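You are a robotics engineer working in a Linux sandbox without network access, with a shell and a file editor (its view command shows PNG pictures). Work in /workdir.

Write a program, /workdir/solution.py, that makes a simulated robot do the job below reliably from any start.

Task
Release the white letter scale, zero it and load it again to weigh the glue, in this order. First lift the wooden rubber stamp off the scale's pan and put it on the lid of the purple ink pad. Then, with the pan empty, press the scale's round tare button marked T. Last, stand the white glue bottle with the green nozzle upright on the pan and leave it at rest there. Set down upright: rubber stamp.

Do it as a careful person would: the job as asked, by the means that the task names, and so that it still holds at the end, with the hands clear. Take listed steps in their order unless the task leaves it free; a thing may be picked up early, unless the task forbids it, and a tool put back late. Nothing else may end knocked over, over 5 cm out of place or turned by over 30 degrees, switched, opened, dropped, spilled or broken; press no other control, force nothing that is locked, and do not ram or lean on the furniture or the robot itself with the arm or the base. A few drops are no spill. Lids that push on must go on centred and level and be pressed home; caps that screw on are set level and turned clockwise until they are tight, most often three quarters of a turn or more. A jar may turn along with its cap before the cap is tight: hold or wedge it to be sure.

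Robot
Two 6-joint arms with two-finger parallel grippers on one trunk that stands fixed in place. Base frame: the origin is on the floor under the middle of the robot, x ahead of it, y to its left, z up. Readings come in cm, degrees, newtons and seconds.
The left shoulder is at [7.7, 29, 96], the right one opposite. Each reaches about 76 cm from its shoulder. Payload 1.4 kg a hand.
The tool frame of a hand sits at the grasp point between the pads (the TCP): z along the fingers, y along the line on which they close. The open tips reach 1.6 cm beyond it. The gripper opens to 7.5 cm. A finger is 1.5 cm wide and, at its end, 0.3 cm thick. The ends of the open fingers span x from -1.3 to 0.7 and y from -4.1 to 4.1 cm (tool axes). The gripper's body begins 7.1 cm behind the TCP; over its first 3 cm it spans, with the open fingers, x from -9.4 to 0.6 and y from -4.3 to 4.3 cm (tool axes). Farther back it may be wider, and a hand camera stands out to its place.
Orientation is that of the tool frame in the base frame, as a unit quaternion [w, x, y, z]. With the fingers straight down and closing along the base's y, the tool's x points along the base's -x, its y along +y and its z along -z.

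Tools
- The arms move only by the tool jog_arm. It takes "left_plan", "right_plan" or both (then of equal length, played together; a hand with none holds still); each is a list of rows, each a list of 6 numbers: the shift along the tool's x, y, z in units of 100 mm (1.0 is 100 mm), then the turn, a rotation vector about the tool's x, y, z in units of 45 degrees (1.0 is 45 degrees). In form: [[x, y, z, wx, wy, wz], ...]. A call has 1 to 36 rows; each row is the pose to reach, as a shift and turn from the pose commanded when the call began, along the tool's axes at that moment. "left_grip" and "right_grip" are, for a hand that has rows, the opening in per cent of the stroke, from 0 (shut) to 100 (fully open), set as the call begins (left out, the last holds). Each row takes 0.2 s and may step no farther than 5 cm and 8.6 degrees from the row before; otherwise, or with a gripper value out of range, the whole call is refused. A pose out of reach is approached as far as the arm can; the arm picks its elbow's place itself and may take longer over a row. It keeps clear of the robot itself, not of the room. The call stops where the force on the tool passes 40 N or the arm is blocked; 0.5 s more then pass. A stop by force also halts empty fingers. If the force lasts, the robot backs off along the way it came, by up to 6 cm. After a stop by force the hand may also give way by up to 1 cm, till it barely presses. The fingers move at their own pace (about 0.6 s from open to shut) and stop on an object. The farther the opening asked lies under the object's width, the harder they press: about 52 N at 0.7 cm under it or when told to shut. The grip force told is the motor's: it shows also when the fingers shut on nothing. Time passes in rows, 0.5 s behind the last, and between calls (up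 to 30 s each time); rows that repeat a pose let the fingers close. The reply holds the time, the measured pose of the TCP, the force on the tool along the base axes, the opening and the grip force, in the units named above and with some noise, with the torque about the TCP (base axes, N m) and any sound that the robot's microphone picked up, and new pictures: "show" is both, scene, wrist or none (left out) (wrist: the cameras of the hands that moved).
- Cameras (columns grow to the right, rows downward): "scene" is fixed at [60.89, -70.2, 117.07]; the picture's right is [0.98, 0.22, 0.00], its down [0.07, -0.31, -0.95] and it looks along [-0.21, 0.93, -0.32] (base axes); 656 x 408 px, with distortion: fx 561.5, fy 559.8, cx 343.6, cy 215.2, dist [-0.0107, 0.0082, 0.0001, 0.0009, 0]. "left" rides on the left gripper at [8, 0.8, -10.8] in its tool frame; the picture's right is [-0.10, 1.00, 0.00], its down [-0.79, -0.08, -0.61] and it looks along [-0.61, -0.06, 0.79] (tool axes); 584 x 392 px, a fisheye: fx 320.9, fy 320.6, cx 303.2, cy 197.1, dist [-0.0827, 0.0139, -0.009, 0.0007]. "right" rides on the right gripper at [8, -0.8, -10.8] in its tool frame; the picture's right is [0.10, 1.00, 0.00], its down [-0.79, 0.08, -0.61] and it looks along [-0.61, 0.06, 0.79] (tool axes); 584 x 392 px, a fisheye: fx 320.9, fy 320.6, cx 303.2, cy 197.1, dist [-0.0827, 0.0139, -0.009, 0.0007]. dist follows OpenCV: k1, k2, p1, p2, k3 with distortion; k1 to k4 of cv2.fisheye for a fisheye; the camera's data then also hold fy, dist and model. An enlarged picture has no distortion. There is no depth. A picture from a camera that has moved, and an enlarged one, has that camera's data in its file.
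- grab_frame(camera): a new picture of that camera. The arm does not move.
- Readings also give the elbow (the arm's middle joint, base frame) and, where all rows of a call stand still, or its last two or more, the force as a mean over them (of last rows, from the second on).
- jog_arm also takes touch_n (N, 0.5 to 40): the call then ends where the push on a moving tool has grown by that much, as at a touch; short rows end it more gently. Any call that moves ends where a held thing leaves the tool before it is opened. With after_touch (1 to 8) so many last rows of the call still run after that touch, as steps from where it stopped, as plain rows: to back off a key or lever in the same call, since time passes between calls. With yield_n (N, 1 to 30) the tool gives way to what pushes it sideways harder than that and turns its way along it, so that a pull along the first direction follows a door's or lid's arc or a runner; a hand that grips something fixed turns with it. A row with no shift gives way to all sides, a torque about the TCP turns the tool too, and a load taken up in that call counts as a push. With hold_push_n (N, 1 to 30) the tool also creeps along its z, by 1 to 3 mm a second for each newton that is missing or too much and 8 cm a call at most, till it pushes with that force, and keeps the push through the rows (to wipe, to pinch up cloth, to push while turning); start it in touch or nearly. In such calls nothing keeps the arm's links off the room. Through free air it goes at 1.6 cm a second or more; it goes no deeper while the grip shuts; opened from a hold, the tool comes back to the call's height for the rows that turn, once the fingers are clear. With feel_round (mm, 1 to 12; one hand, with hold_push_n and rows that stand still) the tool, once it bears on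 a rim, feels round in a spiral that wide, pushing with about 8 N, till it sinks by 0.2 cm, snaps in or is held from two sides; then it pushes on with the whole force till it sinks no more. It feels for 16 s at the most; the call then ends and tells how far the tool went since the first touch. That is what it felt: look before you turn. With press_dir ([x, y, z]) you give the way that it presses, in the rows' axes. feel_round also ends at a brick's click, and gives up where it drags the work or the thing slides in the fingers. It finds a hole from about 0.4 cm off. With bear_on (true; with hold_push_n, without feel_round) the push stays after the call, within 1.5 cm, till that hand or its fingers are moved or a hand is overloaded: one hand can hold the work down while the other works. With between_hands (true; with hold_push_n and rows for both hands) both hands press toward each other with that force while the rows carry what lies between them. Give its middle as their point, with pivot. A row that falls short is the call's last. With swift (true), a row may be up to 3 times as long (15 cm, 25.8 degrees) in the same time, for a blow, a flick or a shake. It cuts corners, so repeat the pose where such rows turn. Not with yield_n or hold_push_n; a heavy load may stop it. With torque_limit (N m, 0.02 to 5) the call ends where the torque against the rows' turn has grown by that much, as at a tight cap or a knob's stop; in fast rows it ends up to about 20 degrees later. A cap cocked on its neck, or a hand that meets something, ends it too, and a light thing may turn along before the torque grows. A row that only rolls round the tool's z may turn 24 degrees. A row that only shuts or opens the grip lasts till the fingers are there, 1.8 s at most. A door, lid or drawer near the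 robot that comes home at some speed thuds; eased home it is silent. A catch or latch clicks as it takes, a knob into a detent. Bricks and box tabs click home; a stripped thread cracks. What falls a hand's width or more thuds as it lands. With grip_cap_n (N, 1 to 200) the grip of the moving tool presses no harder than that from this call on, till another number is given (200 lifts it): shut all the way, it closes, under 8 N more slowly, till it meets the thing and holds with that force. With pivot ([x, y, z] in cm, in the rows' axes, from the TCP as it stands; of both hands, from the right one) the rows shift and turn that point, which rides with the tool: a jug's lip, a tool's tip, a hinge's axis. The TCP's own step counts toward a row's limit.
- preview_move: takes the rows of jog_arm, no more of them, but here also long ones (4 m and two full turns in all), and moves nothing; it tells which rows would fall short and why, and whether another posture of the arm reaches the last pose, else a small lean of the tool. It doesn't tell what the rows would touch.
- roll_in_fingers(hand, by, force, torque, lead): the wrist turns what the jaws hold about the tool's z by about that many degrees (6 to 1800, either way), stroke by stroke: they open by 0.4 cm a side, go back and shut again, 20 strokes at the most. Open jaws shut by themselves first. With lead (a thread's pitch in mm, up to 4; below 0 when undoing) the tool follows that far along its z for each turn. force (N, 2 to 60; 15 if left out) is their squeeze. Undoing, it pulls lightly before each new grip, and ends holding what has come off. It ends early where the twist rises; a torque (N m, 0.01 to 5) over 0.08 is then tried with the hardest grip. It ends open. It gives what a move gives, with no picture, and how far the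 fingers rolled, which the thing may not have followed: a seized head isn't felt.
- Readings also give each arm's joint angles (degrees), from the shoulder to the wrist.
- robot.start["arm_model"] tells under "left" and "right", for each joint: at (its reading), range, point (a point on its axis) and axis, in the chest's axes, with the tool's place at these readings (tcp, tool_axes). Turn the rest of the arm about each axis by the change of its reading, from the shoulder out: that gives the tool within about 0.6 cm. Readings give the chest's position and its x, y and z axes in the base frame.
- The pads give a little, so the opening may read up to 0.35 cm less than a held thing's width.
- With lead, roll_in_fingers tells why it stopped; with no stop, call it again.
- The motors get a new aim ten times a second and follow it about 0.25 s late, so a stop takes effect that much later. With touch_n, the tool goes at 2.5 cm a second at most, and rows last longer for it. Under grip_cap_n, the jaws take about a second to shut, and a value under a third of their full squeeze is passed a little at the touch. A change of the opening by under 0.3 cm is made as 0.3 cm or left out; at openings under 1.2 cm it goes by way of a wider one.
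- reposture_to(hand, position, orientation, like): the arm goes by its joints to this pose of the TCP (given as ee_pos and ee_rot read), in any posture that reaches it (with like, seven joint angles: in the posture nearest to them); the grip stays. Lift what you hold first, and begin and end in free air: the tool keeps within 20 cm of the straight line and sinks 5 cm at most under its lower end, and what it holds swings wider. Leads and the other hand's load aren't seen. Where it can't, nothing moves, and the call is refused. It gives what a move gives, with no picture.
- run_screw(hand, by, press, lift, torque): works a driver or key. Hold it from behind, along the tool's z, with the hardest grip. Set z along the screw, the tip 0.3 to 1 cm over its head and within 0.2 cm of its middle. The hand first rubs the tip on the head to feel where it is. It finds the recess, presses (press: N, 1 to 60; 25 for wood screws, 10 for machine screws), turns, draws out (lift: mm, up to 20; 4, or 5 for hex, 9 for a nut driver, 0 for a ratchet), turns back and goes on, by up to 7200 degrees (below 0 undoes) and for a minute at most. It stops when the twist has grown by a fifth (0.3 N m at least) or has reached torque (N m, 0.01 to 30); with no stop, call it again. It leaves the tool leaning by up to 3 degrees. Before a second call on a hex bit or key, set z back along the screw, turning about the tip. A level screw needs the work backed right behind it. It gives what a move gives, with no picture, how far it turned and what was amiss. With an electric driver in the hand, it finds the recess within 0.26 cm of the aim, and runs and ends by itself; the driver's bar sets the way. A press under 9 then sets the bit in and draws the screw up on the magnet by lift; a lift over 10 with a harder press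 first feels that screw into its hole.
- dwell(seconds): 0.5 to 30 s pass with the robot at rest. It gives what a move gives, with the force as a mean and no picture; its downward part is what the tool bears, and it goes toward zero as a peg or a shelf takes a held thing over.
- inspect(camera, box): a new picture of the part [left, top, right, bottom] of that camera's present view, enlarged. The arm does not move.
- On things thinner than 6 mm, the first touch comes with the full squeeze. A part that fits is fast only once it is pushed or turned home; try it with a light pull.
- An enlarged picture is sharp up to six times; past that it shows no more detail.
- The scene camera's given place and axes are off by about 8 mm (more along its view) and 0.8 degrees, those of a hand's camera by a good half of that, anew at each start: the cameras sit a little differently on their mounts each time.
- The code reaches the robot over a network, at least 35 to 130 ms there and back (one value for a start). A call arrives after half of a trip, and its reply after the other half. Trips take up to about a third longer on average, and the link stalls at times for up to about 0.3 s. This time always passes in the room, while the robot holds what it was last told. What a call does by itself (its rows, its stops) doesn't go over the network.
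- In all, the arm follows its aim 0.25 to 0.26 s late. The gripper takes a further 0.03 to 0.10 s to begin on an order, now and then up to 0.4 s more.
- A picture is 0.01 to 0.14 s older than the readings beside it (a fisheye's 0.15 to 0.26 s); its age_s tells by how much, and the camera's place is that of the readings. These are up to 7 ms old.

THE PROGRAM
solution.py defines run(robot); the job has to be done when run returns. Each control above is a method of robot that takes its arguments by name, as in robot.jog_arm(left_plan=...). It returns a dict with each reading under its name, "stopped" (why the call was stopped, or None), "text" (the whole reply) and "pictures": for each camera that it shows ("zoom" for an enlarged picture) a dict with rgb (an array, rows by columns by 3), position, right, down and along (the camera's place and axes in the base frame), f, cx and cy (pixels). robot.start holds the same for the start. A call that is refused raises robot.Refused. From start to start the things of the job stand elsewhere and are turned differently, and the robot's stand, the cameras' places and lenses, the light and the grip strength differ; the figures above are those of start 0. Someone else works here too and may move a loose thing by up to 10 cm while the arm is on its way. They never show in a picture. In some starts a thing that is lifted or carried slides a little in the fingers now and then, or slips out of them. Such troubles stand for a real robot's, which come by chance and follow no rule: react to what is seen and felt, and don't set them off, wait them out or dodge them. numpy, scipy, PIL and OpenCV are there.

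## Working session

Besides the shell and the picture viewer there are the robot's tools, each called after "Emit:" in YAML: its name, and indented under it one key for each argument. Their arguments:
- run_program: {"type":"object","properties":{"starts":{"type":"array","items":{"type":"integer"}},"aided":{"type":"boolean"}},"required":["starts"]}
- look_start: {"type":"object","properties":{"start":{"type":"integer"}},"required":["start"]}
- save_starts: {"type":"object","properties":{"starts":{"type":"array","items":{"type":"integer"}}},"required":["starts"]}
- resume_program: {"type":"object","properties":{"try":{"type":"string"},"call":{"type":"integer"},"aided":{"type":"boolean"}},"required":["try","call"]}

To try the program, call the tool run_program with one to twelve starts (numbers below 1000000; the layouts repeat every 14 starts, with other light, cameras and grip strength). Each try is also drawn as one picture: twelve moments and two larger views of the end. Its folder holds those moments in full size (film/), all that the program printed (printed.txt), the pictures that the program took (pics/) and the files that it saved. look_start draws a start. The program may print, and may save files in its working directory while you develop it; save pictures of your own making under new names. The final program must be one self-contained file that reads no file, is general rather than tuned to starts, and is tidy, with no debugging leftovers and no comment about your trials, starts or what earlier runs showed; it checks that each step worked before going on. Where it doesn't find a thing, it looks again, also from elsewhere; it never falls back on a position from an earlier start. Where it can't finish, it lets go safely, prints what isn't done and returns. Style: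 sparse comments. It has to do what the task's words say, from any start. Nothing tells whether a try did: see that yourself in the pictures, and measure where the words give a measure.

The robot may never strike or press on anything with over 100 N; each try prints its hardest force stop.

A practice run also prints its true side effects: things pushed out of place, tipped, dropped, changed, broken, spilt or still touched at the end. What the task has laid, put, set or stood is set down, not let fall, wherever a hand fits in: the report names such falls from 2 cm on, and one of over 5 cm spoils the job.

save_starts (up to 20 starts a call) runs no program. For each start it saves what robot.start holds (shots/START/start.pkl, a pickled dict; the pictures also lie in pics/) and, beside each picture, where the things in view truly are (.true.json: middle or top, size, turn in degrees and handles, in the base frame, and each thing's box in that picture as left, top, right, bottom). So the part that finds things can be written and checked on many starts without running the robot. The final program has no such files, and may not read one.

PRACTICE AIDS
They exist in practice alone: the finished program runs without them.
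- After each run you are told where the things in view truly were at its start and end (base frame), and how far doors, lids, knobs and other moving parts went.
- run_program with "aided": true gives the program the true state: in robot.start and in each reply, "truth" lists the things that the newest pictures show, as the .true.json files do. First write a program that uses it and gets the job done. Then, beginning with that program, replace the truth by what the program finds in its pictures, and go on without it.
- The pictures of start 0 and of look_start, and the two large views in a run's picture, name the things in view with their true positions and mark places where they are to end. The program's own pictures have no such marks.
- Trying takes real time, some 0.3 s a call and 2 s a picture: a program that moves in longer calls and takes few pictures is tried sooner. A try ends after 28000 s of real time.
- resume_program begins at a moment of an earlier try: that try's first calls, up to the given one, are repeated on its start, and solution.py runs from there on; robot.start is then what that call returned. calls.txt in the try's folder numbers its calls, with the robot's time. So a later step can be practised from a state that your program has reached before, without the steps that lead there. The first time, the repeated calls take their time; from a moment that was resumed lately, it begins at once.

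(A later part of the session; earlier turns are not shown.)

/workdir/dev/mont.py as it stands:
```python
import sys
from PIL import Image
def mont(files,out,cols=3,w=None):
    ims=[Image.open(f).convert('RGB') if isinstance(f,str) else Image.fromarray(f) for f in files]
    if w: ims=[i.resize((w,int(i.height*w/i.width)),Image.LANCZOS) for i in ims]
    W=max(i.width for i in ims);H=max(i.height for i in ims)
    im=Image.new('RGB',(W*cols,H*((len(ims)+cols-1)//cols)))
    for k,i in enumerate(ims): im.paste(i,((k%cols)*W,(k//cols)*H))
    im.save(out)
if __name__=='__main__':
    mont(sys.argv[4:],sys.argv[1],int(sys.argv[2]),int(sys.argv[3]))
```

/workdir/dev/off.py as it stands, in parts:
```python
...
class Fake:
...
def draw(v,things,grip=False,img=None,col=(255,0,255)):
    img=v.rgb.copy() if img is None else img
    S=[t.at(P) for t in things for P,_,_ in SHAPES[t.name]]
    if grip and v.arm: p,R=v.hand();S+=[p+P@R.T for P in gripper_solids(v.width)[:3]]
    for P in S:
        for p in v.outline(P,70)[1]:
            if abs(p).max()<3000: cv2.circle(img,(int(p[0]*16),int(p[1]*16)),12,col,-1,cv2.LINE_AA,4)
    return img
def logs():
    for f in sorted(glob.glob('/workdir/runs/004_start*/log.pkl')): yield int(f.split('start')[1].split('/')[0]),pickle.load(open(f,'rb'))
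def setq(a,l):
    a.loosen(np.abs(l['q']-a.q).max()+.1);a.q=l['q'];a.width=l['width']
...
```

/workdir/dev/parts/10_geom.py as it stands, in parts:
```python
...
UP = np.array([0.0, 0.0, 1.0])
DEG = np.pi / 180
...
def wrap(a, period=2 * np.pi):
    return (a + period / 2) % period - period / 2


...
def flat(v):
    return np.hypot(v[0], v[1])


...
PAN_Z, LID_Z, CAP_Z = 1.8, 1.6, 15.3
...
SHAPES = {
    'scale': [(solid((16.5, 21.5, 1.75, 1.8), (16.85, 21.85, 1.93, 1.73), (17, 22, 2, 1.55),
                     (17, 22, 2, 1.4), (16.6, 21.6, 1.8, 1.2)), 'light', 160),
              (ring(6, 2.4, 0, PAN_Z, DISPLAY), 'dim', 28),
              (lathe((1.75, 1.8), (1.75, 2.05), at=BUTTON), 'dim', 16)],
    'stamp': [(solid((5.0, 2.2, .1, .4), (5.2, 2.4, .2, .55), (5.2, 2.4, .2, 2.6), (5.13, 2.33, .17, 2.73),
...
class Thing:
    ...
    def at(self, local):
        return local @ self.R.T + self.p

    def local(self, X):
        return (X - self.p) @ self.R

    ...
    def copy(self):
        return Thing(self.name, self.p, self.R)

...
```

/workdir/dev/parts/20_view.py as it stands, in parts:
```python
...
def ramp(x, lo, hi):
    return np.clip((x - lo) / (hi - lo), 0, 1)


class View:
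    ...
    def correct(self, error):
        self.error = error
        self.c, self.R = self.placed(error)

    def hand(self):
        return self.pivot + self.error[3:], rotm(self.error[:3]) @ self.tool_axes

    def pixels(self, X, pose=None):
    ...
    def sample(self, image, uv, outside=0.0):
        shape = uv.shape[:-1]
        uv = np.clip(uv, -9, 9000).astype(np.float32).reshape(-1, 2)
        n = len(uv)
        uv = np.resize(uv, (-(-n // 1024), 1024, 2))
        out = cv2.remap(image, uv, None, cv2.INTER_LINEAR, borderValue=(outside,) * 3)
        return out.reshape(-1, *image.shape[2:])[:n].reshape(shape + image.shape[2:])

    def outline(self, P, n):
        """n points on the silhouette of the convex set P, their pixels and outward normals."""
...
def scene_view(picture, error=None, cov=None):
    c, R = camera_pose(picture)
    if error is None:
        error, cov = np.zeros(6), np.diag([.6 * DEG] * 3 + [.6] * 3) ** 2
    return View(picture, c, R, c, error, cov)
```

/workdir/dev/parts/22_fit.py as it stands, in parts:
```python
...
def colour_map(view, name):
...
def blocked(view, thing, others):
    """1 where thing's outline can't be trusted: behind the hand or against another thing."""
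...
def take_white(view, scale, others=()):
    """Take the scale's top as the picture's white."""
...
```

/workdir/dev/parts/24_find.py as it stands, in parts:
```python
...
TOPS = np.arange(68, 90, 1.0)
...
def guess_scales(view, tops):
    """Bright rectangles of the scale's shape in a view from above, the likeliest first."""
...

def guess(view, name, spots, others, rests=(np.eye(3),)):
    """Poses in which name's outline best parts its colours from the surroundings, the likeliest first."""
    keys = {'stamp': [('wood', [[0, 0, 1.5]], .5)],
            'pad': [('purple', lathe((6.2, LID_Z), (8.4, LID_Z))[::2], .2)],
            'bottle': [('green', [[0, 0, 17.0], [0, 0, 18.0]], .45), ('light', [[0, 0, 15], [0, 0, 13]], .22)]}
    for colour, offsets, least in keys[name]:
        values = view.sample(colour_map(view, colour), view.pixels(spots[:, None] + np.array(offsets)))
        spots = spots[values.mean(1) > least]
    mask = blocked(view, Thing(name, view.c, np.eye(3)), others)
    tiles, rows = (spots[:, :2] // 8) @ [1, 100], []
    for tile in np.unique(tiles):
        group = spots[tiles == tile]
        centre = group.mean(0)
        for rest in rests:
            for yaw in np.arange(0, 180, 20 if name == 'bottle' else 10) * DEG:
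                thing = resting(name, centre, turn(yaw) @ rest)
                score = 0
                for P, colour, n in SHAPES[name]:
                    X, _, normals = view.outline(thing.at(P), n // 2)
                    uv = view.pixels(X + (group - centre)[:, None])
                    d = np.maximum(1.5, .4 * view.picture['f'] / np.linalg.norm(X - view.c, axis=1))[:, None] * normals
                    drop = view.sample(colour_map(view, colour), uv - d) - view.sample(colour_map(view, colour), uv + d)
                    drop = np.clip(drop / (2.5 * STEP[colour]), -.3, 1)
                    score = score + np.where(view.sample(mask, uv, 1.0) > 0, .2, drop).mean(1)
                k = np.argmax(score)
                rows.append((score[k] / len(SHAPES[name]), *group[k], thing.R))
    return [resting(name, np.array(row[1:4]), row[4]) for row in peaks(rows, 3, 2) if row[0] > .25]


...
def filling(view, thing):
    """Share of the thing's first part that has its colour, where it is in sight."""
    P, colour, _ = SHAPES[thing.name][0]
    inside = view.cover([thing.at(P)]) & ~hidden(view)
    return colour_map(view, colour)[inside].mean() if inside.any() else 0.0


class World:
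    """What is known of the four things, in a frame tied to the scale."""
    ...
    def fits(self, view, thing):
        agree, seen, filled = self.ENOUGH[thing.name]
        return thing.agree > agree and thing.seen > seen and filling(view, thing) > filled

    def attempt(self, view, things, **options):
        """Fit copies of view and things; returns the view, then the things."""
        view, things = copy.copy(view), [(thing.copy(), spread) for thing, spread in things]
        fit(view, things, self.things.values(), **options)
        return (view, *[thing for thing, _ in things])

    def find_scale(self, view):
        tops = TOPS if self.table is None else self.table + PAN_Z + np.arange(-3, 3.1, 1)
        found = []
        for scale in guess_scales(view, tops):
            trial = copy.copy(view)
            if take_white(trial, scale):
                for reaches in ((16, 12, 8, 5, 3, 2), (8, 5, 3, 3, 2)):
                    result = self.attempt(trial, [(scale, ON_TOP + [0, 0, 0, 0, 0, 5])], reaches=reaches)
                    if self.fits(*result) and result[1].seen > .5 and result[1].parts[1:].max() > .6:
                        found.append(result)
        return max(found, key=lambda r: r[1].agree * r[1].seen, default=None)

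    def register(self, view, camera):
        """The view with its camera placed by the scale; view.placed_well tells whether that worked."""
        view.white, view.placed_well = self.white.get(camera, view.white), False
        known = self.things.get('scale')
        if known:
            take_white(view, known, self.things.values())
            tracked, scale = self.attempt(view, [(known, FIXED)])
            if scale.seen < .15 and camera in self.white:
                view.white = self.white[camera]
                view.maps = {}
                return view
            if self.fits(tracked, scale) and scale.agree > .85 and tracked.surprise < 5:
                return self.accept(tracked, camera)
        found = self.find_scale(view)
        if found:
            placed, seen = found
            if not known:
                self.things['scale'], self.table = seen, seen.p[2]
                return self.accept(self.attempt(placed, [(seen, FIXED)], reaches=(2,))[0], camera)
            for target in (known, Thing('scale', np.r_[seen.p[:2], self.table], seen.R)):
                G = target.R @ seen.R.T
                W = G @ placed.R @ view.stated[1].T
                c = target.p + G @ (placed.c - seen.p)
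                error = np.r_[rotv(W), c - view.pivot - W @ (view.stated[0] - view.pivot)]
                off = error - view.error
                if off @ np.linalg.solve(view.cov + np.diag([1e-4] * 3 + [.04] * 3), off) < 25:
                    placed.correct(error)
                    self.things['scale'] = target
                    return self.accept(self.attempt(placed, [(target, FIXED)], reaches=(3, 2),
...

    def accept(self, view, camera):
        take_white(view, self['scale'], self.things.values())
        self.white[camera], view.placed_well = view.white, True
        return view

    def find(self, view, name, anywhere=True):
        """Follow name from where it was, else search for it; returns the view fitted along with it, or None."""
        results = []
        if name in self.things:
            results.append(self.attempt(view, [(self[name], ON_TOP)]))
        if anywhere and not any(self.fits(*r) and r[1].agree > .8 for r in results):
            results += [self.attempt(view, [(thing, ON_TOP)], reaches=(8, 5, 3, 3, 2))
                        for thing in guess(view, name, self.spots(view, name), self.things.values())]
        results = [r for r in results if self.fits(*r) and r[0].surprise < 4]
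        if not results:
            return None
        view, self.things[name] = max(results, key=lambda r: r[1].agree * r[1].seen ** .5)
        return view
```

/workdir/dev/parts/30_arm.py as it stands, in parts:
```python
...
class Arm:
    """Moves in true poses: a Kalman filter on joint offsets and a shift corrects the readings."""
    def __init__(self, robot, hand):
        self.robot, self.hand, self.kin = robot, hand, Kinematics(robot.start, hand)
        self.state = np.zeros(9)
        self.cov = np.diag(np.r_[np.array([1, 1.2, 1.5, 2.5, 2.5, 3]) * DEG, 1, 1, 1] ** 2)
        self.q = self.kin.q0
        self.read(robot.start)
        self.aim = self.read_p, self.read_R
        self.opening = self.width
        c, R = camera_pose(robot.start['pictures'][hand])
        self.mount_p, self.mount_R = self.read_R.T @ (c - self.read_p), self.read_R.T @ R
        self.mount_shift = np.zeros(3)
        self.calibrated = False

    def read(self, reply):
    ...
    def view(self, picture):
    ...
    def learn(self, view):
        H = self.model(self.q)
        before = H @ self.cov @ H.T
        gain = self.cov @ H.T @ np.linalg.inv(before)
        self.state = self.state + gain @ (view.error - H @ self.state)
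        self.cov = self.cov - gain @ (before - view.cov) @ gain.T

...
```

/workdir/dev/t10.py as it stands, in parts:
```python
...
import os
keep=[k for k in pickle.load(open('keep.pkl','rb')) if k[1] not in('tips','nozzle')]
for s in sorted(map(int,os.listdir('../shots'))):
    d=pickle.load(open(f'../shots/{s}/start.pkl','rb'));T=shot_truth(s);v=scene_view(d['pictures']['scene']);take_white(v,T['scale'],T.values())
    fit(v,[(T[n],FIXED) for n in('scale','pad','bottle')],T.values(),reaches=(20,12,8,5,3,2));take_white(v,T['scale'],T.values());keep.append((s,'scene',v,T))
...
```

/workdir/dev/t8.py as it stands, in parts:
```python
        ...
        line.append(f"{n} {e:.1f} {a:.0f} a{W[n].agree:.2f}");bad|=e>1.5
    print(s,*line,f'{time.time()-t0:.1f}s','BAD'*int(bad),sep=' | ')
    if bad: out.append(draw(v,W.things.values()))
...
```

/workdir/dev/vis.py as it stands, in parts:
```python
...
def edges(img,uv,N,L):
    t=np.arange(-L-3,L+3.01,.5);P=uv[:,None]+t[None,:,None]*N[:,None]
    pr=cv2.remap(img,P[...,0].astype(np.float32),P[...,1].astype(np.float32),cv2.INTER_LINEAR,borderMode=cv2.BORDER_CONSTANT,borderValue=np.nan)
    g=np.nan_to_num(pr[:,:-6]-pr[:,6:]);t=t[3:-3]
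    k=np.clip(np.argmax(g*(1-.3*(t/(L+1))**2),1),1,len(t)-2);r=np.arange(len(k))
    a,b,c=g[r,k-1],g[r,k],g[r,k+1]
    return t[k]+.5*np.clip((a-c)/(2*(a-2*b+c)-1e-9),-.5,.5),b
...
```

View /workdir/start0/pics/000_scene.png

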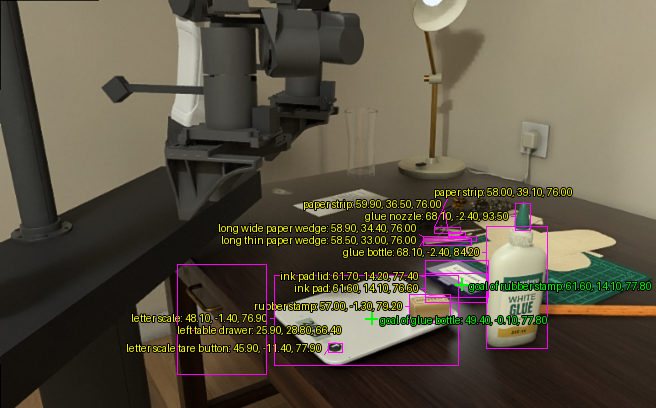

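```bash
cd /workdir/dev; cat > t11.py <<'EOF'
from off import *
sel=[int(x) for x in sys.argv[1:]]
out=[]
for s,d in logs():
    if sel and s not in sel: continue
    A={h:Arm(Fake(d['start']),h) for h in('left','right')};W=World();t0=time.time()
    v=W.register(scene_view(d['start']['pictures']['scene']),'scene')
    for n in('bottle','pad','stamp'): W.find(v,n)
    print('start',s,list(W.things))
    for l in d['log']:
        if l['tag'] in('tips','nozzle'): continue
        a=A[l['hand']];setq(a,l);v=a.view(l['pic']);T={n:Thing(n,*x) for n,x in l['things'].items()};t0=time.time()
        v=W.register(v,a.hand);line=[f"{a.hand[0]} {l['tag']:12s} ok{int(v.placed_well)}"];bad=False
        names={'survey':['bottle','pad','stamp'],'stamp':['stamp'],'pad':['pad'],'bottle':['bottle'],'button':[]}[l['tag'].split()[0]]
        for n in names:
            v2=W.find(v,n,anywhere=True)
            if not v2: line.append(n+' -');bad|=l['tag']!='survey';continue
            v=v2;S=W['scale'];off=CAP_Z*UP*(n=='bottle')
            e=S.local(W[n].at(off))-T['scale'].local(T[n].at(off));an=np.degrees(wrap(W[n].yaw-S.yaw-T[n].yaw+T['scale'].yaw,np.pi))
            line.append(f"{n} {e[:2].round(1)} {an:.0f} a{W[n].agree:.2f} s{W[n].seen:.2f}");bad|=np.linalg.norm(e)>.8 and l['tag']!='survey'
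        if v.placed_well or names: a.learn(v)
        print('  ',*line,f'{time.time()-t0:.1f}s','BAD'*int(bad),sep=' | ')
        if bad: out.append(draw(v,W.things.values()))
if out: mont(out[:6],'a.png',3,520)
EOF
python t11.py 2>&1 | cut -c1-190 | head -120
```

```text
start 10 ['scale', 'bottle', 'pad', 'stamp']
   | l survey       ok1 | bottle - | pad [-0.3  0. ] -2 a0.88 s1.00 | stamp - | 1.2s | 
   | l stamp far    ok1 | stamp [0.  0.4] 3 a0.69 s1.00 | 1.0s | 
   | l stamp near   ok1 | stamp [-0.  0.] 0 a0.93 s1.00 | 0.1s | 
   | l pad far      ok1 | pad [-0.1 -0.1] -0 a0.94 s0.86 | 0.1s | 
   | l pad near     ok1 | pad [0.1 0. ] -1 a0.92 s0.90 | 0.1s | 
   | l bottle far   ok1 | bottle [0.6 0.2] -1 a0.88 s0.92 | 0.1s | 
   | l bottle near  ok0 | bottle [0.8 0.3] -2 a0.84 s0.61 | 0.1s | BAD
   | r survey       ok1 | bottle - | pad - | stamp [ 0.1 -0.1] -0 a0.78 s0.59 | 0.5s | 
   | r button far   ok1 | 0.0s | 
   | r button near  ok1 | 0.0s | 
   | r bottle far   ok0 | bottle [-0.1  1. ] 2 a0.92 s0.78 | 0.7s | BAD
   | r bottle near  ok0 | bottle - | 0.2s | BAD
start 11 ['scale', 'bottle', 'pad', 'stamp']
   | l survey       ok0 | bottle - | pad [-1.1  1.3] 3 a0.73 s1.00 | stamp [-0.7  1.4] 2 a0.80 s0.91 | 1.4s | 
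   | l stamp far    ok1 | stamp [ 0.3 -0.1] -2 a0.69 s1.00 | 1.0s | 
   | l stamp near   ok1 | stamp [ 0.3 -0.1] -1 a0.69 s1.00 | 1.0s | 
   | l pad far      ok1 | pad [-0.1 -0.1] -0 a0.95 s0.89 | 0.3s | 
   | l pad near     ok1 | pad [-0.1 -0.1] 0 a0.94 s0.95 | 0.1s | 
   | l bottle far   ok1 | bottle [0.4 0.1] -1 a0.87 s0.91 | 0.1s | 
   | l bottle near  ok0 | bottle [0.2 0. ] -1 a0.78 s0.66 | 0.2s | 
   | r survey       ok1 | bottle - | pad - | stamp [-0.1 -0.2] 1 a0.95 s0.53 | 0.9s | 
   | r button far   ok1 | 0.0s | 
   | r button near  ok1 | 0.7s | 
   | r bottle far   ok0 | bottle [-0.2  1.2] 3 a0.87 s0.77 | 0.6s | BAD
   | r bottle near  ok0 | bottle - | 0.2s | BAD
start 12 ['scale', 'bottle', 'pad', 'stamp']
   | l survey       ok0 | bottle - | pad [ 0.5 -0.8] -1 a0.98 s0.97 | stamp - | 1.6s | 
   | l stamp far    ok1 | stamp [0.2 0.1] 6 a0.67 s1.00 | 0.4s | 
   | l stamp near   ok1 | stamp [ 0.1 -0. ] -0 a0.74 s1.00 | 0.3s | 
   | l pad far      ok1 | pad [ 0.  -0.1] -1 a0.94 s0.76 | 0.1s | 
   | l pad near     ok1 | pad [0.1 0. ] -1 a0.95 s0.86 | 0.1s | 
   | l bottle far   ok1 | bottle [0.5 0. ] -3 a0.89 s0.92 | 0.1s | 
   | l bottle near  ok0 | bottle [0.7 0.3] 4 a0.88 s0.62 | 0.1s | 
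   | r survey       ok1 | bottle - | pad - | stamp [-0.  -0.1] -1 a0.79 s0.80 | 1.5s | 
   | r button far   ok1 | 0.1s | 
   | r button near  ok1 | 0.8s | 
   | r bottle far   ok0 | bottle [-0.4  0.7] 3 a0.89 s0.59 | 0.1s | BAD
   | r bottle near  ok0 | bottle [-0.5  0.6] -20 a0.81 s0.47 | 0.2s | 
start 2 ['scale', 'bottle', 'pad', 'stamp']
   | l survey       ok1 | bottle - | pad [-0.4 -0.9] 2 a0.92 s1.00 | stamp - | 0.6s | 
   | l stamp far    ok1 | stamp [-0.5 -0.2] -0 a0.84 s1.00 | 0.1s | 
   | l stamp near   ok1 | stamp [-0.5  0. ] -2 a0.84 s1.00 | 0.8s | 
   | l pad far      ok1 | pad [-0.7 -0.1] 1 a0.97 s0.94 | 0.1s | 
   | l pad near     ok1 | pad [-0.9  0. ] 1 a0.87 s0.97 | 0.1s | BAD
   | l bottle far   ok1 | bottle [0.4 0.4] -1 a0.85 s0.88 | 0.1s | 
   | l bottle near  ok0 | bottle [-0.2  0.3] -4 a0.83 s0.71 | 0.1s | 
   | r survey       ok1 | bottle - | pad - | stamp [-0.1 -0. ] 2 a0.64 s1.00 | 1.4s | 
   | r button far   ok1 | 0.1s | 
   | r button near  ok1 | 0.1s | 
   | r bottle far   ok1 | bottle [0.7 2.7] 5 a0.72 s0.78 | 1.0s | BAD
   | r bottle near  ok0 | bottle [0.4 1.8] 3 a0.88 s0.52 | 0.1s | BAD
start 4 ['scale', 'bottle', 'pad', 'stamp']
   | l survey       ok1 | bottle - | pad [-0.1 -0.1] -2 a0.92 s1.00 | stamp [-0.6  0. ] 0 a0.81 s0.91 | 1.0s | 
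   | l stamp far    ok1 | stamp [ 0.  -0.1] -2 a0.77 s1.00 | 0.3s | 
   | l stamp near   ok1 | stamp [1.3 2.1] 2 a0.84 s1.00 | 0.1s | BAD
   | l pad far      ok1 | pad [ 0.2 -0. ] -1 a0.94 s0.82 | 0.7s | 
   | l pad near     ok1 | pad [ 0.2 -0. ] -0 a0.84 s0.81 | 0.1s | 
   | l bottle far   ok1 | bottle [-0.2 -0.3] 44 a0.96 s0.65 | 0.1s | 
   | l bottle near  ok0 | bottle [0.7 0.2] 50 a0.84 s0.55 | 0.1s | 
   | r survey       ok0 | bottle - | pad - | stamp [ 0.7 -0. ] 3 a1.00 s1.00 | 1.2s | 
   | r button far   ok1 | 0.8s | 
   | r button near  ok1 | 0.0s | 
   | r bottle far   ok0 | bottle [0.4 1.1] -1 a0.80 s0.83 | 0.2s | BAD
   | r bottle near  ok0 | bottle - | 0.2s | BAD
start 5 ['scale', 'bottle', 'pad', 'stamp']
   | l survey       ok0 | bottle - | pad - | stamp [-3.7  0.7] -6 a0.79 s1.00 | 1.6s | 
   | l stamp far    ok0 | stamp [-3.3  1. ] -2 a0.80 s1.00 | 1.3s | BAD
   | l stamp near   ok1 | stamp [0.  0.1] -3 a0.77 s1.00 | 1.2s | 
   | l pad far      ok1 | pad [-0.6  0.1] -0 a0.73 s0.81 | 0.3s | 
   | l pad near     ok1 | pad - | 0.4s | BAD
   | l bottle far   ok1 | bottle [0.3 0.4] -2 a0.85 s0.91 | 0.1s | 
   | l bottle near  ok0 | bottle [-0.1  0.6] -2 a0.96 s0.64 | 0.1s | 
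   | r survey       ok1 | bottle - | pad - | stamp [ 0.  -0.1] -0 a0.96 s1.00 | 1.2s | 
   | r button far   ok1 | 0.1s | 
   | r button near  ok1 | 0.1s | 
   | r bottle far   ok0 | bottle [-0.   1.1] 0 a0.90 s0.66 | 0.1s | BAD
   | r bottle near  ok0 | bottle [-0.1 -0.2] 3 a0.69 s0.38 | 0.2s | 
start 8 ['scale', 'bottle', 'pad', 'stamp']
   | l survey       ok0 | bottle - | pad - | stamp [ 1.7 -0.6] -0 a0.87 s0.74 | 1.6s | 
   | l stamp far    ok1 | stamp [ 0.2 -0.1] 0 a0.83 s1.00 | 0.9s | 
   | l stamp near   ok1 | stamp [ 0.2 -0.1] -0 a0.91 s1.00 | 0.8s | 
   | l pad far      ok1 | pad [-0.1 -0. ] 0 a0.65 s0.79 | 0.3s | 
   | l pad near     ok1 | pad [-0.  0.] 1 a0.74 s0.81 | 0.3s | 
   | l bottle far   ok1 | bottle [1.2 0.4] -1 a0.94 s0.88 | 0.1s | BAD
   | l bottle near  ok0 | bottle [1.2 0.5] 0 a0.94 s0.62 | 0.1s | BAD
   | r survey       ok1 | bottle - | pad [-0.1 -0.2] 2 a1.00 s0.42 | stamp [ 16.  -21.1] -76 a0.65 s0.77 | 1.4s | 
   | r button far   ok1 | 0.1s | 
   | r button near  ok1 | 0.1s | 
   | r bottle far   ok0 | bottle [-0.1  1.3] 2 a0.82 s0.81 | 0.1s | BAD
   | r bottle near  ok0 | bottle - | 0.2s | BAD
start 9 ['scale', 'bottle', 'pad', 'stamp']
   | l survey       ok0 | bottle - | pad [ 2.1 -0.5] -4 a0.89 s1.00 | stamp [ 1.  -1.2] -0 a0.71 s0.59 | 1.5s | 
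   | l stamp far    ok0 | stamp [-0.  -0.9] -3 a0.81 s1.00 | 1.0s | BAD
   | l stamp near   ok0 | stamp - | 1.0s | BAD
   | l pad far      ok1 | pad [ 0.1 -0.1] -0 a0.87 s0.94 | 1.0s | 
   | l pad near     ok1 | pad [ 0.1 -0. ] -0 a0.90 s0.98 | 0.1s | 
   | l bottle far   ok1 | bottle [0.5 0.1] -3 a0.89 s0.89 | 0.1s | 
   | l bottle near  ok0 | bottle [0.9 0.3] 3 a0.85 s0.66 | 0.1s | BAD
   | r survey       ok1 | bottle - | pad - | stamp - | 1.3s | 
   | r button far   ok1 | 0.1s | 
   | r button near  ok1 | 0.8s | 
   | r bottle far   ok0 | bottle [0.1 1.6] -1 a0.95 s0.72 | 0.7s | BAD
   | r bottle near  ok0 | bottle [0.1 1.5] -3 a0.79 s0.51 | 0.2s | BAD
```

```bash
cd /workdir/dev; cat > t12.py <<'EOF'
from off import *
out=[]
for s,d in logs():
    if s not in (11,12,5,8,9,4): continue
    A={h:Arm(Fake(d['start']),h) for h in('left','right')};W=World()
    v=W.register(scene_view(d['start']['pictures']['scene']),'scene')
    for n in('bottle','pad','stamp'): W.find(v,n)
    l=[l for l in d['log'] if l['tag']=='survey' and l['hand']==('right' if s==4 else 'left')][0]
    a=A[l['hand']];setq(a,l);v=a.view(l['pic'])
    img=draw(v,[W['scale']],col=(255,0,0))
    take_white(v,W['scale'])
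    G=guess_scales(v,W.table+PAN_Z+np.arange(-3,3.1,1))
    print(s,'known',W['scale'].p,np.degrees(W['scale'].yaw))
    for g in G:
        t=copy.copy(v)
        if take_white(t,g):
            for reaches in ((16, 12, 8, 5, 3, 2), (8, 5, 3, 3, 2)):
                r=W.attempt(t,[(g,ON_TOP+[0,0,0,0,0,5])],reaches=reaches)
                print('   ',g.p,round(np.degrees(g.yaw)),'->',r[1].p,f'{r[1].agree:.2f} {r[1].seen:.2f}',r[1].parts,f'{filling(*r):.2f}')
    img=draw(v,G[:1],img=img,col=(0,255,0))
    out.append(img)
mont(out[:6],'a.png',3,520)
EOF
python t12.py 2>&1 | cut -c1-190 | awk 'NR%1==0' | head -70
```

```text
11 known [48.09 -3.69 74.54] -46.477981458215105
    [53.23 -2.34 74.54] 45 -> [54.53 -2.78 75.03] 0.56 0.68 [0.49 0.   0.  ] 0.72
    [53.23 -2.34 74.54] 45 -> [54.38 -2.68 75.02] 0.46 0.71 [0.41 0.   0.  ] 0.71
    [53.23 -2.34 74.54] -135 -> [54.64 -2.67 74.71] 0.66 0.60 [0.49 0.11 0.  ] 0.67
    [53.23 -2.34 74.54] -135 -> [54.45 -2.55 74.63] 0.52 0.63 [0.4  0.07 0.  ] 0.66
    [48.11 -7.77 74.54] 51 -> [48.54 -8.49 74.24] 0.56 0.69 [0.49 0.   0.  ] 0.73
    [48.11 -7.77 74.54] 51 -> [48.56 -8.49 74.25] 0.56 0.69 [0.49 0.   0.  ] 0.74
    [48.11 -7.77 74.54] -129 -> [48.55 -8.47 74.2 ] 0.52 0.74 [0.49 0.   0.  ] 0.65
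    [48.11 -7.77 74.54] -129 -> [48.57 -8.48 74.27] 0.51 0.74 [0.48 0.   0.  ] 0.65
    [47.92 -4.81 74.54] 135 -> [48.72 -4.68 74.51] 0.46 0.74 [0.35 0.29 0.38] 0.68
    [47.92 -4.81 74.54] 135 -> [48.69 -4.64 74.46] 0.46 0.74 [0.36 0.25 0.38] 0.68
    [47.92 -4.81 74.54] -45 -> [48.03 -4.19 74.9 ] 0.49 0.60 [0.35 0.14 0.  ] 0.67
    [47.92 -4.81 74.54] -45 -> [48.04 -4.31 74.75] 0.48 0.61 [0.35 0.14 0.  ] 0.67
    [47.37 -1.45 77.54] 135 -> [47.05 -0.82 76.42] 0.79 0.62 [0.62 0.   0.  ] 0.69
    [47.37 -1.45 77.54] 135 -> [47.06 -0.81 76.42] 0.79 0.62 [0.62 0.   0.  ] 0.69
    [47.37 -1.45 77.54] -45 -> [47.08 -0.79 76.42] 0.88 0.58 [0.62 0.21 0.  ] 0.66
    [47.37 -1.45 77.54] -45 -> [47.07 -0.77 76.42] 0.87 0.58 [0.61 0.21 0.  ] 0.66
12 known [51.66 -3.47 75.81] -45.139189734650785
    [50.7  -4.73 75.81] 138 -> [51.62 -5.03 76.22] 0.65 0.66 [0.53 0.07 0.  ] 0.87
    [50.7  -4.73 75.81] 138 -> [51.59 -5.05 76.21] 0.64 0.66 [0.53 0.07 0.  ] 0.87
    [50.7  -4.73 75.81] -42 -> [51.62 -5.04 76.23] 0.74 0.59 [0.53 0.14 0.  ] 0.87
    [50.7  -4.73 75.81] -42 -> [51.6  -5.05 76.21] 0.72 0.59 [0.52 0.14 0.  ] 0.87
    [50.71 -2.74 77.81] 138 -> [50.84 -3.15 77.26] 0.45 0.61 [0.34 0.   0.06] 0.82
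    [50.71 -2.74 77.81] 138 -> [50.85 -3.12 77.25] 0.47 0.61 [0.36 0.   0.06] 0.82
    [50.71 -2.74 77.81] -42 -> [50.88 -3.11 77.25] 0.50 0.57 [0.32 0.25 0.  ] 0.82
    [50.71 -2.74 77.81] -42 -> [50.88 -3.06 77.32] 0.46 0.57 [0.3  0.21 0.  ] 0.82
    [56.61 -4.86 72.81] 48 -> [56.7  -4.83 73.58] 0.36 0.67 [0.26 0.25 0.  ] 0.84
    [56.61 -4.86 72.81] 48 -> [56.33 -4.61 73.42] 0.50 0.65 [0.38 0.21 0.  ] 0.83
    [56.61 -4.86 72.81] -132 -> [56.75 -4.85 73.31] 0.26 0.81 [0.27 0.   0.  ] 0.84
    [56.61 -4.86 72.81] -132 -> [57.06 -4.85 72.52] 0.38 0.81 [0.39 0.   0.  ] 0.84
    [51.44 -8.01 72.81] 138 -> [51.22 -5.81 74.46] 0.67 0.69 [0.59 0.   0.  ] 0.88
    [51.44 -8.01 72.81] 138 -> [51.27 -6.51 73.51] 0.53 0.72 [0.49 0.   0.  ] 0.88
    [51.44 -8.01 72.81] -42 -> [51.21 -5.85 74.53] 0.87 0.60 [0.59 0.46 0.  ] 0.88
    [51.44 -8.01 72.81] -42 -> [51.21 -5.85 74.52] 0.87 0.60 [0.59 0.46 0.  ] 0.88
4 known [54.8  -8.48 75.06] -44.630281005109545
    [55.69 -8.65 73.06] 135 -> [55.64 -8.36 73.67] 0.65 0.66 [0.55 0.   0.  ] 0.86
    [55.69 -8.65 73.06] 135 -> [55.63 -8.36 73.67] 0.65 0.66 [0.55 0.   0.  ] 0.86
    [55.69 -8.65 73.06] -45 -> [55.6  -8.4  73.58] 0.61 0.75 [0.55 0.21 0.  ] 0.85
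    [55.69 -8.65 73.06] -45 -> [55.59 -8.4  73.57] 0.61 0.75 [0.55 0.21 0.  ] 0.85
    [ 57.09 -10.34  73.06] 141 -> [57.18 -9.85 73.73] 0.55 0.65 [0.45 0.04 0.  ] 0.86
    [ 57.09 -10.34  73.06] 141 -> [57.2  -9.84 73.76] 0.55 0.65 [0.45 0.04 0.  ] 0.86
    [ 57.09 -10.34  73.06] -39 -> [56.97 -9.3  74.2 ] 0.55 0.79 [0.49 0.25 0.19] 0.85
    [ 57.09 -10.34  73.06] -39 -> [57.29 -9.78 73.96] 0.51 0.78 [0.46 0.14 0.19] 0.85
    [ 54.31 -13.47  78.06] 48 -> [ 54.08 -13.34  77.8 ] 0.50 0.65 [0.41 0.   0.  ] 0.73
    [ 54.31 -13.47  78.06] 48 -> [ 54.08 -13.34  77.81] 0.49 0.65 [0.41 0.   0.  ] 0.73
    [ 54.31 -13.47  78.06] -132 -> [ 54.07 -13.36  77.77] 0.43 0.77 [0.41 0.04 0.  ] 0.73
    [ 54.31 -13.47  78.06] -132 -> [ 54.06 -13.36  77.77] 0.42 0.77 [0.41 0.   0.  ] 0.73
    [ 52.72 -11.46  76.06] 135 -> [ 52.88 -11.63  75.48] 0.58 0.55 [0.4  0.04 0.  ] 0.73
    [ 52.72 -11.46  76.06] 135 -> [ 52.91 -11.61  75.51] 0.57 0.56 [0.39 0.07 0.  ] 0.73
    [ 52.72 -11.46  76.06] -45 -> [ 52.66 -11.67  75.27] 0.47 0.66 [0.39 0.04 0.06] 0.72
    [ 52.72 -11.46  76.06] -45 -> [ 52.65 -11.67  75.27] 0.48 0.66 [0.39 0.04 0.06] 0.72
5 known [49.22 -3.51 76.38] -45.425001321244366
    [47.29 -0.61 75.38] 135 -> [48.36 -1.48 75.8 ] 0.62 0.64 [0.49 0.04 0.  ] 0.79
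    [47.29 -0.61 75.38] 135 -> [48.47 -1.01 75.78] 0.74 0.64 [0.6 0.  0. ] 0.78
    [47.29 -0.61 75.38] -45 -> [48.4  -1.45 75.8 ] 0.73 0.58 [0.49 0.29 0.  ] 0.76
    [47.29 -0.61 75.38] -45 -> [48.7  -0.84 75.83] 0.93 0.59 [0.62 0.46 0.  ] 0.75
    [65.71 23.47 75.38] 0 -> [66.12 23.16 75.23] 0.33 0.40 [0.17 0.   0.  ] 0.60
    [65.71 23.47 75.38] 0 -> [66.13 23.18 75.24] 0.33 0.40 [0.17 0.   0.  ] 0.60
    [65.71 23.47 75.38] 180 -> [66.06 23.15 75.24] 0.30 0.40 [0.15 0.   0.  ] 0.63
    [65.71 23.47 75.38] 180 -> [66.14 23.18 75.23] 0.33 0.40 [0.17 0.   0.  ] 0.64
    [40.99  5.01 79.38] 42 -> [41.48  5.15 79.67] 0.24 0.46 [0.13 0.   0.12] 0.52
    [40.99  5.01 79.38] 42 -> [41.41  4.13 79.18] 0.32 0.48 [0.16 0.   0.38] 0.52
    [40.99  5.01 79.38] -138 -> [40.92  5.21 79.78] 0.42 0.32 [0.17 0.   0.  ] 0.48
    [40.99  5.01 79.38] -138 -> [40.92  5.23 79.78] 0.44 0.32 [0.18 0.   0.  ] 0.48
    [47.12  0.5  77.38] 138 -> [48.39 -1.25 75.93] 0.60 0.63 [0.48 0.04 0.  ] 0.79
    [47.12  0.5  77.38] 138 -> [47.32  1.25 77.84] 0.55 0.60 [0.41 0.   0.12] 0.69
    [47.12  0.5  77.38] -42 -> [48.44 -1.24 75.93] 0.73 0.58 [0.49 0.29 0.  ] 0.76
    [47.12  0.5  77.38] -42 -> [47.16  1.43 78.06] 0.60 0.55 [0.41 0.07 0.  ] 0.67
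8 known [47.87 -0.67 74.67] -44.94589124609909
    [54.13 -2.25 73.67] 42 -> [54.53 -3.02 73.88] 0.43 0.68 [0.38 0.   0.  ] 0.73
```

View /workdir/dev/a.png

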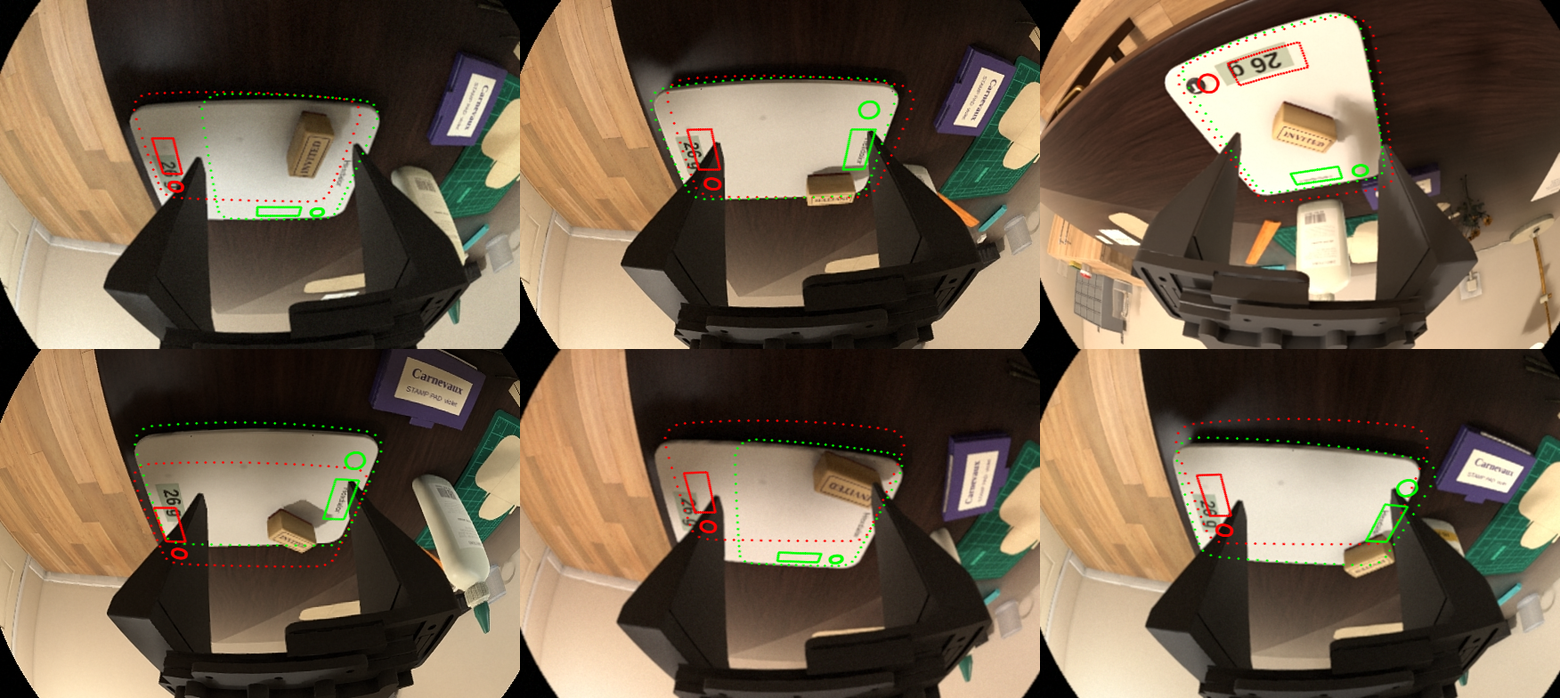

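```bash
cd /workdir/dev; python - <<'EOF'
import re
f='parts/24_find.py';s=open(f).read()
s=s.replace('''def guess(view, name, spots''','''def guess_errors(view, scale, others):
    """Camera errors, drawn from what is likely, that put the scale's rim on edges."""
    draws = np.random.default_rng(0).standard_normal((4000, 6)) * 1.3
    errors = view.error + draws @ np.linalg.cholesky(view.cov + 1e-9 * np.eye(6)).T
    rim = scale.local(view.outline(scale.at(SHAPES['scale'][0][0]), 50)[0])
    X = scale.at(np.array([rim * [.88, .9, 1], rim * [1.12, 1.1, 1]])) - view.pivot
    turns = Rotation.from_rotvec(errors[:, :3]).as_matrix()
    uv = view.pixels((X[:, None] - errors[:, None, 3:]) @ turns + view.pivot, view.stated)
    light = np.log(view.sample(colour_map(view, 'light'), uv) + .04)
    unseen = view.sample(blocked(view, scale, others), uv, 1.0).max(0) > 0
    score = np.where(unseen, .5, ramp(light[0] - light[1], .15, .9)).mean(1) - .002 * (draws ** 2).sum(1)
    return errors[np.argsort(-score)[:3]]


def guess(view, name, spots''')
a=s.index('    def find_scale');b=s.index('    def accept')
s=s[:a]+'''    def find_scale(self, view):
        """Search the whole picture for the scale; returns the fitted view and scale, or None."""
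        known = self.things.get('scale')
        found = []
        for scale in guess_scales(view, [self.table + PAN_Z] if known else TOPS):
            trial = copy.copy(view)
            if (not known or scale.R[:, 0] @ known.R[:, 0] > 0) and take_white(trial, scale):
                spread = ON_TOP if known else ON_TOP + [0, 0, 0, 0, 0, 5]
                for reaches in ((16, 12, 8, 5, 3, 2), (8, 5, 3, 3, 2)):
                    result = self.attempt(trial, [(scale, spread)], reaches=reaches)
                    if self.fits(*result) and result[1].seen > .5 and (known or result[1].parts[1:].max() > .6):
                        found.append(result)
        return max(found, key=lambda r: r[1].agree * r[1].seen, default=None)

    def register(self, view, camera):
        """The view with its camera placed by the scale; view.placed_well tells whether that worked."""
        view.white, view.placed_well = self.white.get(camera, view.white), False
        known, found = self.things.get('scale'), []
        if known:
            take_white(view, known, self.things.values())
            for error in [view.error, *guess_errors(view, known, self.things.values())]:
                trial = copy.copy(view)
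                trial.correct(error)
                found.append(self.attempt(trial, [(known, FIXED)], prior=(view.error, view.cov)))
            in_sight = found[0][1].seen > .4
            found = [r for r in found if self.fits(*r) and r[0].surprise < 5]
        if not known or in_sight and not any(scale.agree > .82 for _, scale in found):
            found.append(self.find_scale(view))
        best = max(filter(None, found), default=None,
                   key=lambda r: r[1].agree ** 2 * r[1].seen ** .5 - .004 * r[0].surprise ** 2)
        if not best:
            view.white, view.maps = self.white.get(camera, view.white), {}
            return view
        if best[1].p is not None and (not known or flat(best[1].p - known.p) > 1e-3):
            self.things['scale'] = best[1]
            self.table = self.table if known else best[1].p[2]
            best[1].p[2] = self.table
            best = self.attempt(best[0], [(best[1], FIXED)], reaches=(3, 2), prior=(view.error, view.cov))
        view = best[0]
        take_white(view, self['scale'], self.things.values())
        self.white[camera], view.placed_well = view.white, True
        return view

'''+s[s.index('    def find(self'):]
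s=s.replace("if best[1].p is not None and (not known or flat(best[1].p - known.p) > 1e-3):","if not known or flat(best[1].p - known.p) > 1e-3:")
open(f,'w').write(s)
f='parts/30_arm.py';s=open(f).read()
s=s.replace("* DEG, 1, 1, 1] ** 2)","* DEG, 1.8, 1.8, 1.5] ** 2)")
open(f,'w').write(s)
s=open('t11.py').read()
s=s.replace('''ok{int(v.placed_well)}"]''','''ok{int(v.placed_well)} {getattr(v,'surprise',0):.1f} {W['scale'].p[0]:.1f}"]''').replace("and l['tag']!='survey'\n","and l['tag']!='survey' and v.placed_well\n")
s=s.replace("        print('  ',*line","        if 'bottle' not in l['tag'] and 'button' not in l['tag'] or bad: print('  ',*line")
open('t11.py','w').write(s)
EOF
python t11.py 2>&1 | cut -c1-170 | head -120
```

```text
start 10 ['scale', 'bottle', 'pad', 'stamp']
   | l survey       ok1 1.6 55.6 | bottle - | pad [-0.2 -0.3] -0 a0.98 s1.00 | stamp - | 0.7s | 
   | l stamp far    ok1 1.0 55.6 | stamp [-0.1  0.2] 1 a0.89 s1.00 | 0.2s | 
   | l stamp near   ok1 1.4 55.6 | stamp [-0.   0.1] 0 a0.90 s1.00 | 0.2s | 
   | l pad far      ok1 1.6 55.6 | pad [-0.3 -0.2] 0 a0.96 s0.86 | 0.2s | 
   | l pad near     ok1 0.9 55.6 | pad [-0.1 -0. ] -0 a0.93 s0.90 | 0.2s | 
   | r survey       ok1 1.0 55.6 | bottle - | pad - | stamp [ 0.1 -0.1] -0 a0.78 s0.59 | 0.6s | 
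   | r bottle near  ok0 0.0 55.6 | bottle - | 0.3s | BAD
start 11 ['scale', 'bottle', 'pad', 'stamp']
   | l survey       ok1 2.2 48.1 | bottle - | pad [-0.2 -0.2] 1 a0.99 s1.00 | stamp [0.1 0.1] 1 a0.65 s0.90 | 0.7s | 
   | l stamp far    ok1 0.7 47.9 | stamp [ 0.3 -0. ] -2 a0.70 s1.00 | 0.7s | 
   | l stamp near   ok1 0.5 48.0 | stamp [0.3 0. ] 1 a0.70 s1.00 | 0.6s | 
   | l pad far      ok1 1.2 48.0 | pad [-0.  -0.1] -0 a0.94 s0.89 | 0.2s | 
   | l pad near     ok1 0.7 48.0 | pad [-0.  -0.1] 0 a0.94 s0.95 | 0.2s | 
   | r survey       ok1 1.5 48.0 | bottle - | pad - | stamp [-0.1 -0.2] 1 a0.92 s0.53 | 0.4s | 
   | r bottle near  ok0 0.0 48.0 | bottle - | 0.3s | BAD
start 12 ['scale', 'bottle', 'pad', 'stamp']
   | l survey       ok1 1.4 51.7 | bottle - | pad [-0.4 -0.2] 1 a0.98 s0.97 | stamp - | 0.6s | 
   | l stamp far    ok1 1.1 51.7 | stamp [-0.2  0.2] 8 a0.63 s1.00 | 0.4s | 
   | l stamp near   ok1 1.2 51.7 | stamp [-0.2  0. ] 1 a0.76 s1.00 | 0.4s | 
   | l pad far      ok1 1.3 51.7 | pad [-0.6 -0.2] 0 a0.93 s0.75 | 0.2s | 
   | l pad near     ok1 0.2 51.7 | pad [-0.4 -0.1] 0 a0.92 s0.85 | 0.2s | 
   | r survey       ok1 0.9 51.7 | bottle - | pad - | stamp [-0.  -0.1] -1 a0.80 s0.80 | 0.4s | 
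start 2 ['scale', 'bottle', 'pad', 'stamp']
   | l survey       ok1 1.3 52.5 | bottle - | pad [-0.4 -0.2] 1 a0.98 s1.00 | stamp - | 0.6s | 
   | l stamp far    ok1 0.6 52.5 | stamp [-0.4  0. ] -1 a0.86 s1.00 | 0.2s | 
   | l stamp near   ok1 0.8 52.5 | stamp [-0.5  0. ] -2 a0.84 s1.00 | 0.2s | 
   | l pad far      ok1 1.1 52.5 | pad [-0.7 -0.1] 1 a0.99 s0.94 | 0.2s | 
   | l pad near     ok1 0.7 52.5 | pad [-0.9  0. ] 1 a0.88 s0.97 | 0.2s | BAD
   | r survey       ok1 1.3 52.5 | bottle - | pad - | stamp [-0.1 -0.1] 1 a0.64 s1.00 | 0.7s | 
   | r bottle far   ok1 0.4 52.5 | bottle [0.7 2.8] 5 a0.72 s0.78 | 0.3s | BAD
start 4 ['scale', 'bottle', 'pad', 'stamp']
   | l survey       ok1 1.3 54.8 | bottle - | pad [-0.2 -0.2] 0 a0.97 s1.00 | stamp [-0.3  0. ] 0 a0.88 s0.91 | 0.3s | 
   | l stamp far    ok1 1.5 54.8 | stamp [-0.2 -0. ] 0 a0.74 s1.00 | 0.4s | 
   | l stamp near   ok1 1.2 54.8 | stamp [1.2 2.1] 3 a0.83 s1.00 | 0.2s | BAD
   | l pad far      ok1 1.3 54.8 | pad [-0.5 -0.2] -0 a0.94 s0.82 | 0.2s | 
   | l pad near     ok1 0.9 55.0 | pad [-0.8 -0.2] 0 a0.81 s0.83 | 0.5s | BAD
   | r survey       ok1 0.8 55.0 | bottle - | pad - | stamp [-0.1 -0.2] 1 a0.89 s1.00 | 0.7s | 
   | r bottle near  ok0 0.0 55.0 | bottle - | 0.3s | BAD
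start 5 ['scale', 'bottle', 'pad', 'stamp']
   | l survey       ok1 1.0 48.5 | bottle [0.3 0.3] -6 a0.91 s0.80 | pad [ 0.1 -0. ] -1 a0.93 s0.84 | stamp [-0. -0.] -3 a0.73 s1.00 | 1.2s | 
   | l stamp far    ok1 0.7 48.5 | stamp [ 0.1 -0. ] -2 a0.79 s1.00 | 0.4s | 
   | l stamp near   ok1 1.4 48.5 | stamp [ 0.1 -0. ] -2 a0.83 s1.00 | 0.2s | 
   | l pad far      ok1 1.2 48.5 | pad [0.1 0. ] -1 a0.92 s0.81 | 0.2s | 
   | l pad near     ok1 1.1 48.5 | pad [ 0.1 -0.1] -0 a0.73 s0.93 | 0.4s | 
   | r survey       ok1 1.7 48.5 | bottle - | pad - | stamp [ 0.  -0.1] 0 a0.96 s1.00 | 0.5s | 
start 8 ['scale', 'bottle', 'pad', 'stamp']
   | l survey       ok1 1.7 47.9 | bottle [0.6 0.2] -16 a0.81 s0.28 | pad [ 0. -0.] 0 a0.81 s1.00 | stamp [-0.1 -0. ] 0 a0.94 s0.73 | 0.2s | 
   | l stamp far    ok1 1.9 47.9 | stamp - | 0.4s | BAD
   | l stamp near   ok1 0.5 47.7 | stamp - | 0.6s | BAD
   | l pad far      ok1 0.9 47.7 | pad [ 0.  -0.1] 0 a0.88 s0.82 | 0.2s | 
   | l pad near     ok1 1.1 47.7 | pad [ 0. -0.] 0 a0.92 s0.82 | 0.2s | 
   | l bottle far   ok1 0.9 47.7 | bottle [1.1 0.3] -0 a0.90 s0.87 | 0.2s | BAD
   | r survey       ok1 1.4 47.7 | bottle - | pad [ 0.  -0.2] 2 a1.00 s0.42 | stamp [47.8  6.2] 89 a0.64 s1.00 | 0.6s | 
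   | r bottle near  ok0 0.0 47.7 | bottle - | 0.3s | BAD
start 9 ['scale', 'bottle', 'pad', 'stamp']
   | l survey       ok1 1.4 50.6 | bottle - | pad [-0.3 -0.2] 0 a0.84 s1.00 | stamp [ 0.2 -0. ] 16 a0.63 s0.59 | 0.7s | 
   | l stamp far    ok1 0.7 50.6 | stamp - | 0.5s | BAD
   | l stamp near   ok1 0.2 50.6 | stamp [-0.4  0.3] 0 a0.63 s1.00 | 0.5s | 
   | l pad far      ok1 1.5 50.6 | pad [-0.6 -0.1] 1 a0.90 s0.94 | 0.2s | 
   | l pad near     ok1 0.9 50.6 | pad [-0.7 -0. ] -0 a0.83 s0.98 | 0.2s | 
   | r survey       ok1 1.2 50.6 | bottle - | pad - | stamp - | 0.6s | 
   | r bottle far   ok1 1.3 50.6 | bottle [0.5 2.4] -0 a0.81 s0.70 | 0.4s | BAD
```

```bash
cd /workdir/dev; cat > t13.py <<'EOF'
from off import *
K=pickle.load(open('keep.pkl','rb'));out=[]
for s,tag,v,T in K:
    if tag=='stamp near' and s in(8,9,11,12,2,5):
        v.maps={};take_white(v,T['scale'],T.values())
        u,w=v.pixels(T['stamp'].at(np.array([0,0,1.4]))).astype(int);box=np.s_[max(0,w-65):w+65,u-90:u+90]
        out.append(draw(v,[T['stamp']])[box]);out.append(np.repeat((colour_map(v,'wood')*255).astype(np.uint8)[...,None],3,2)[box])
mont(out,'a.png',4,380)
EOF
python t13.py
```

```text
(no output)
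```

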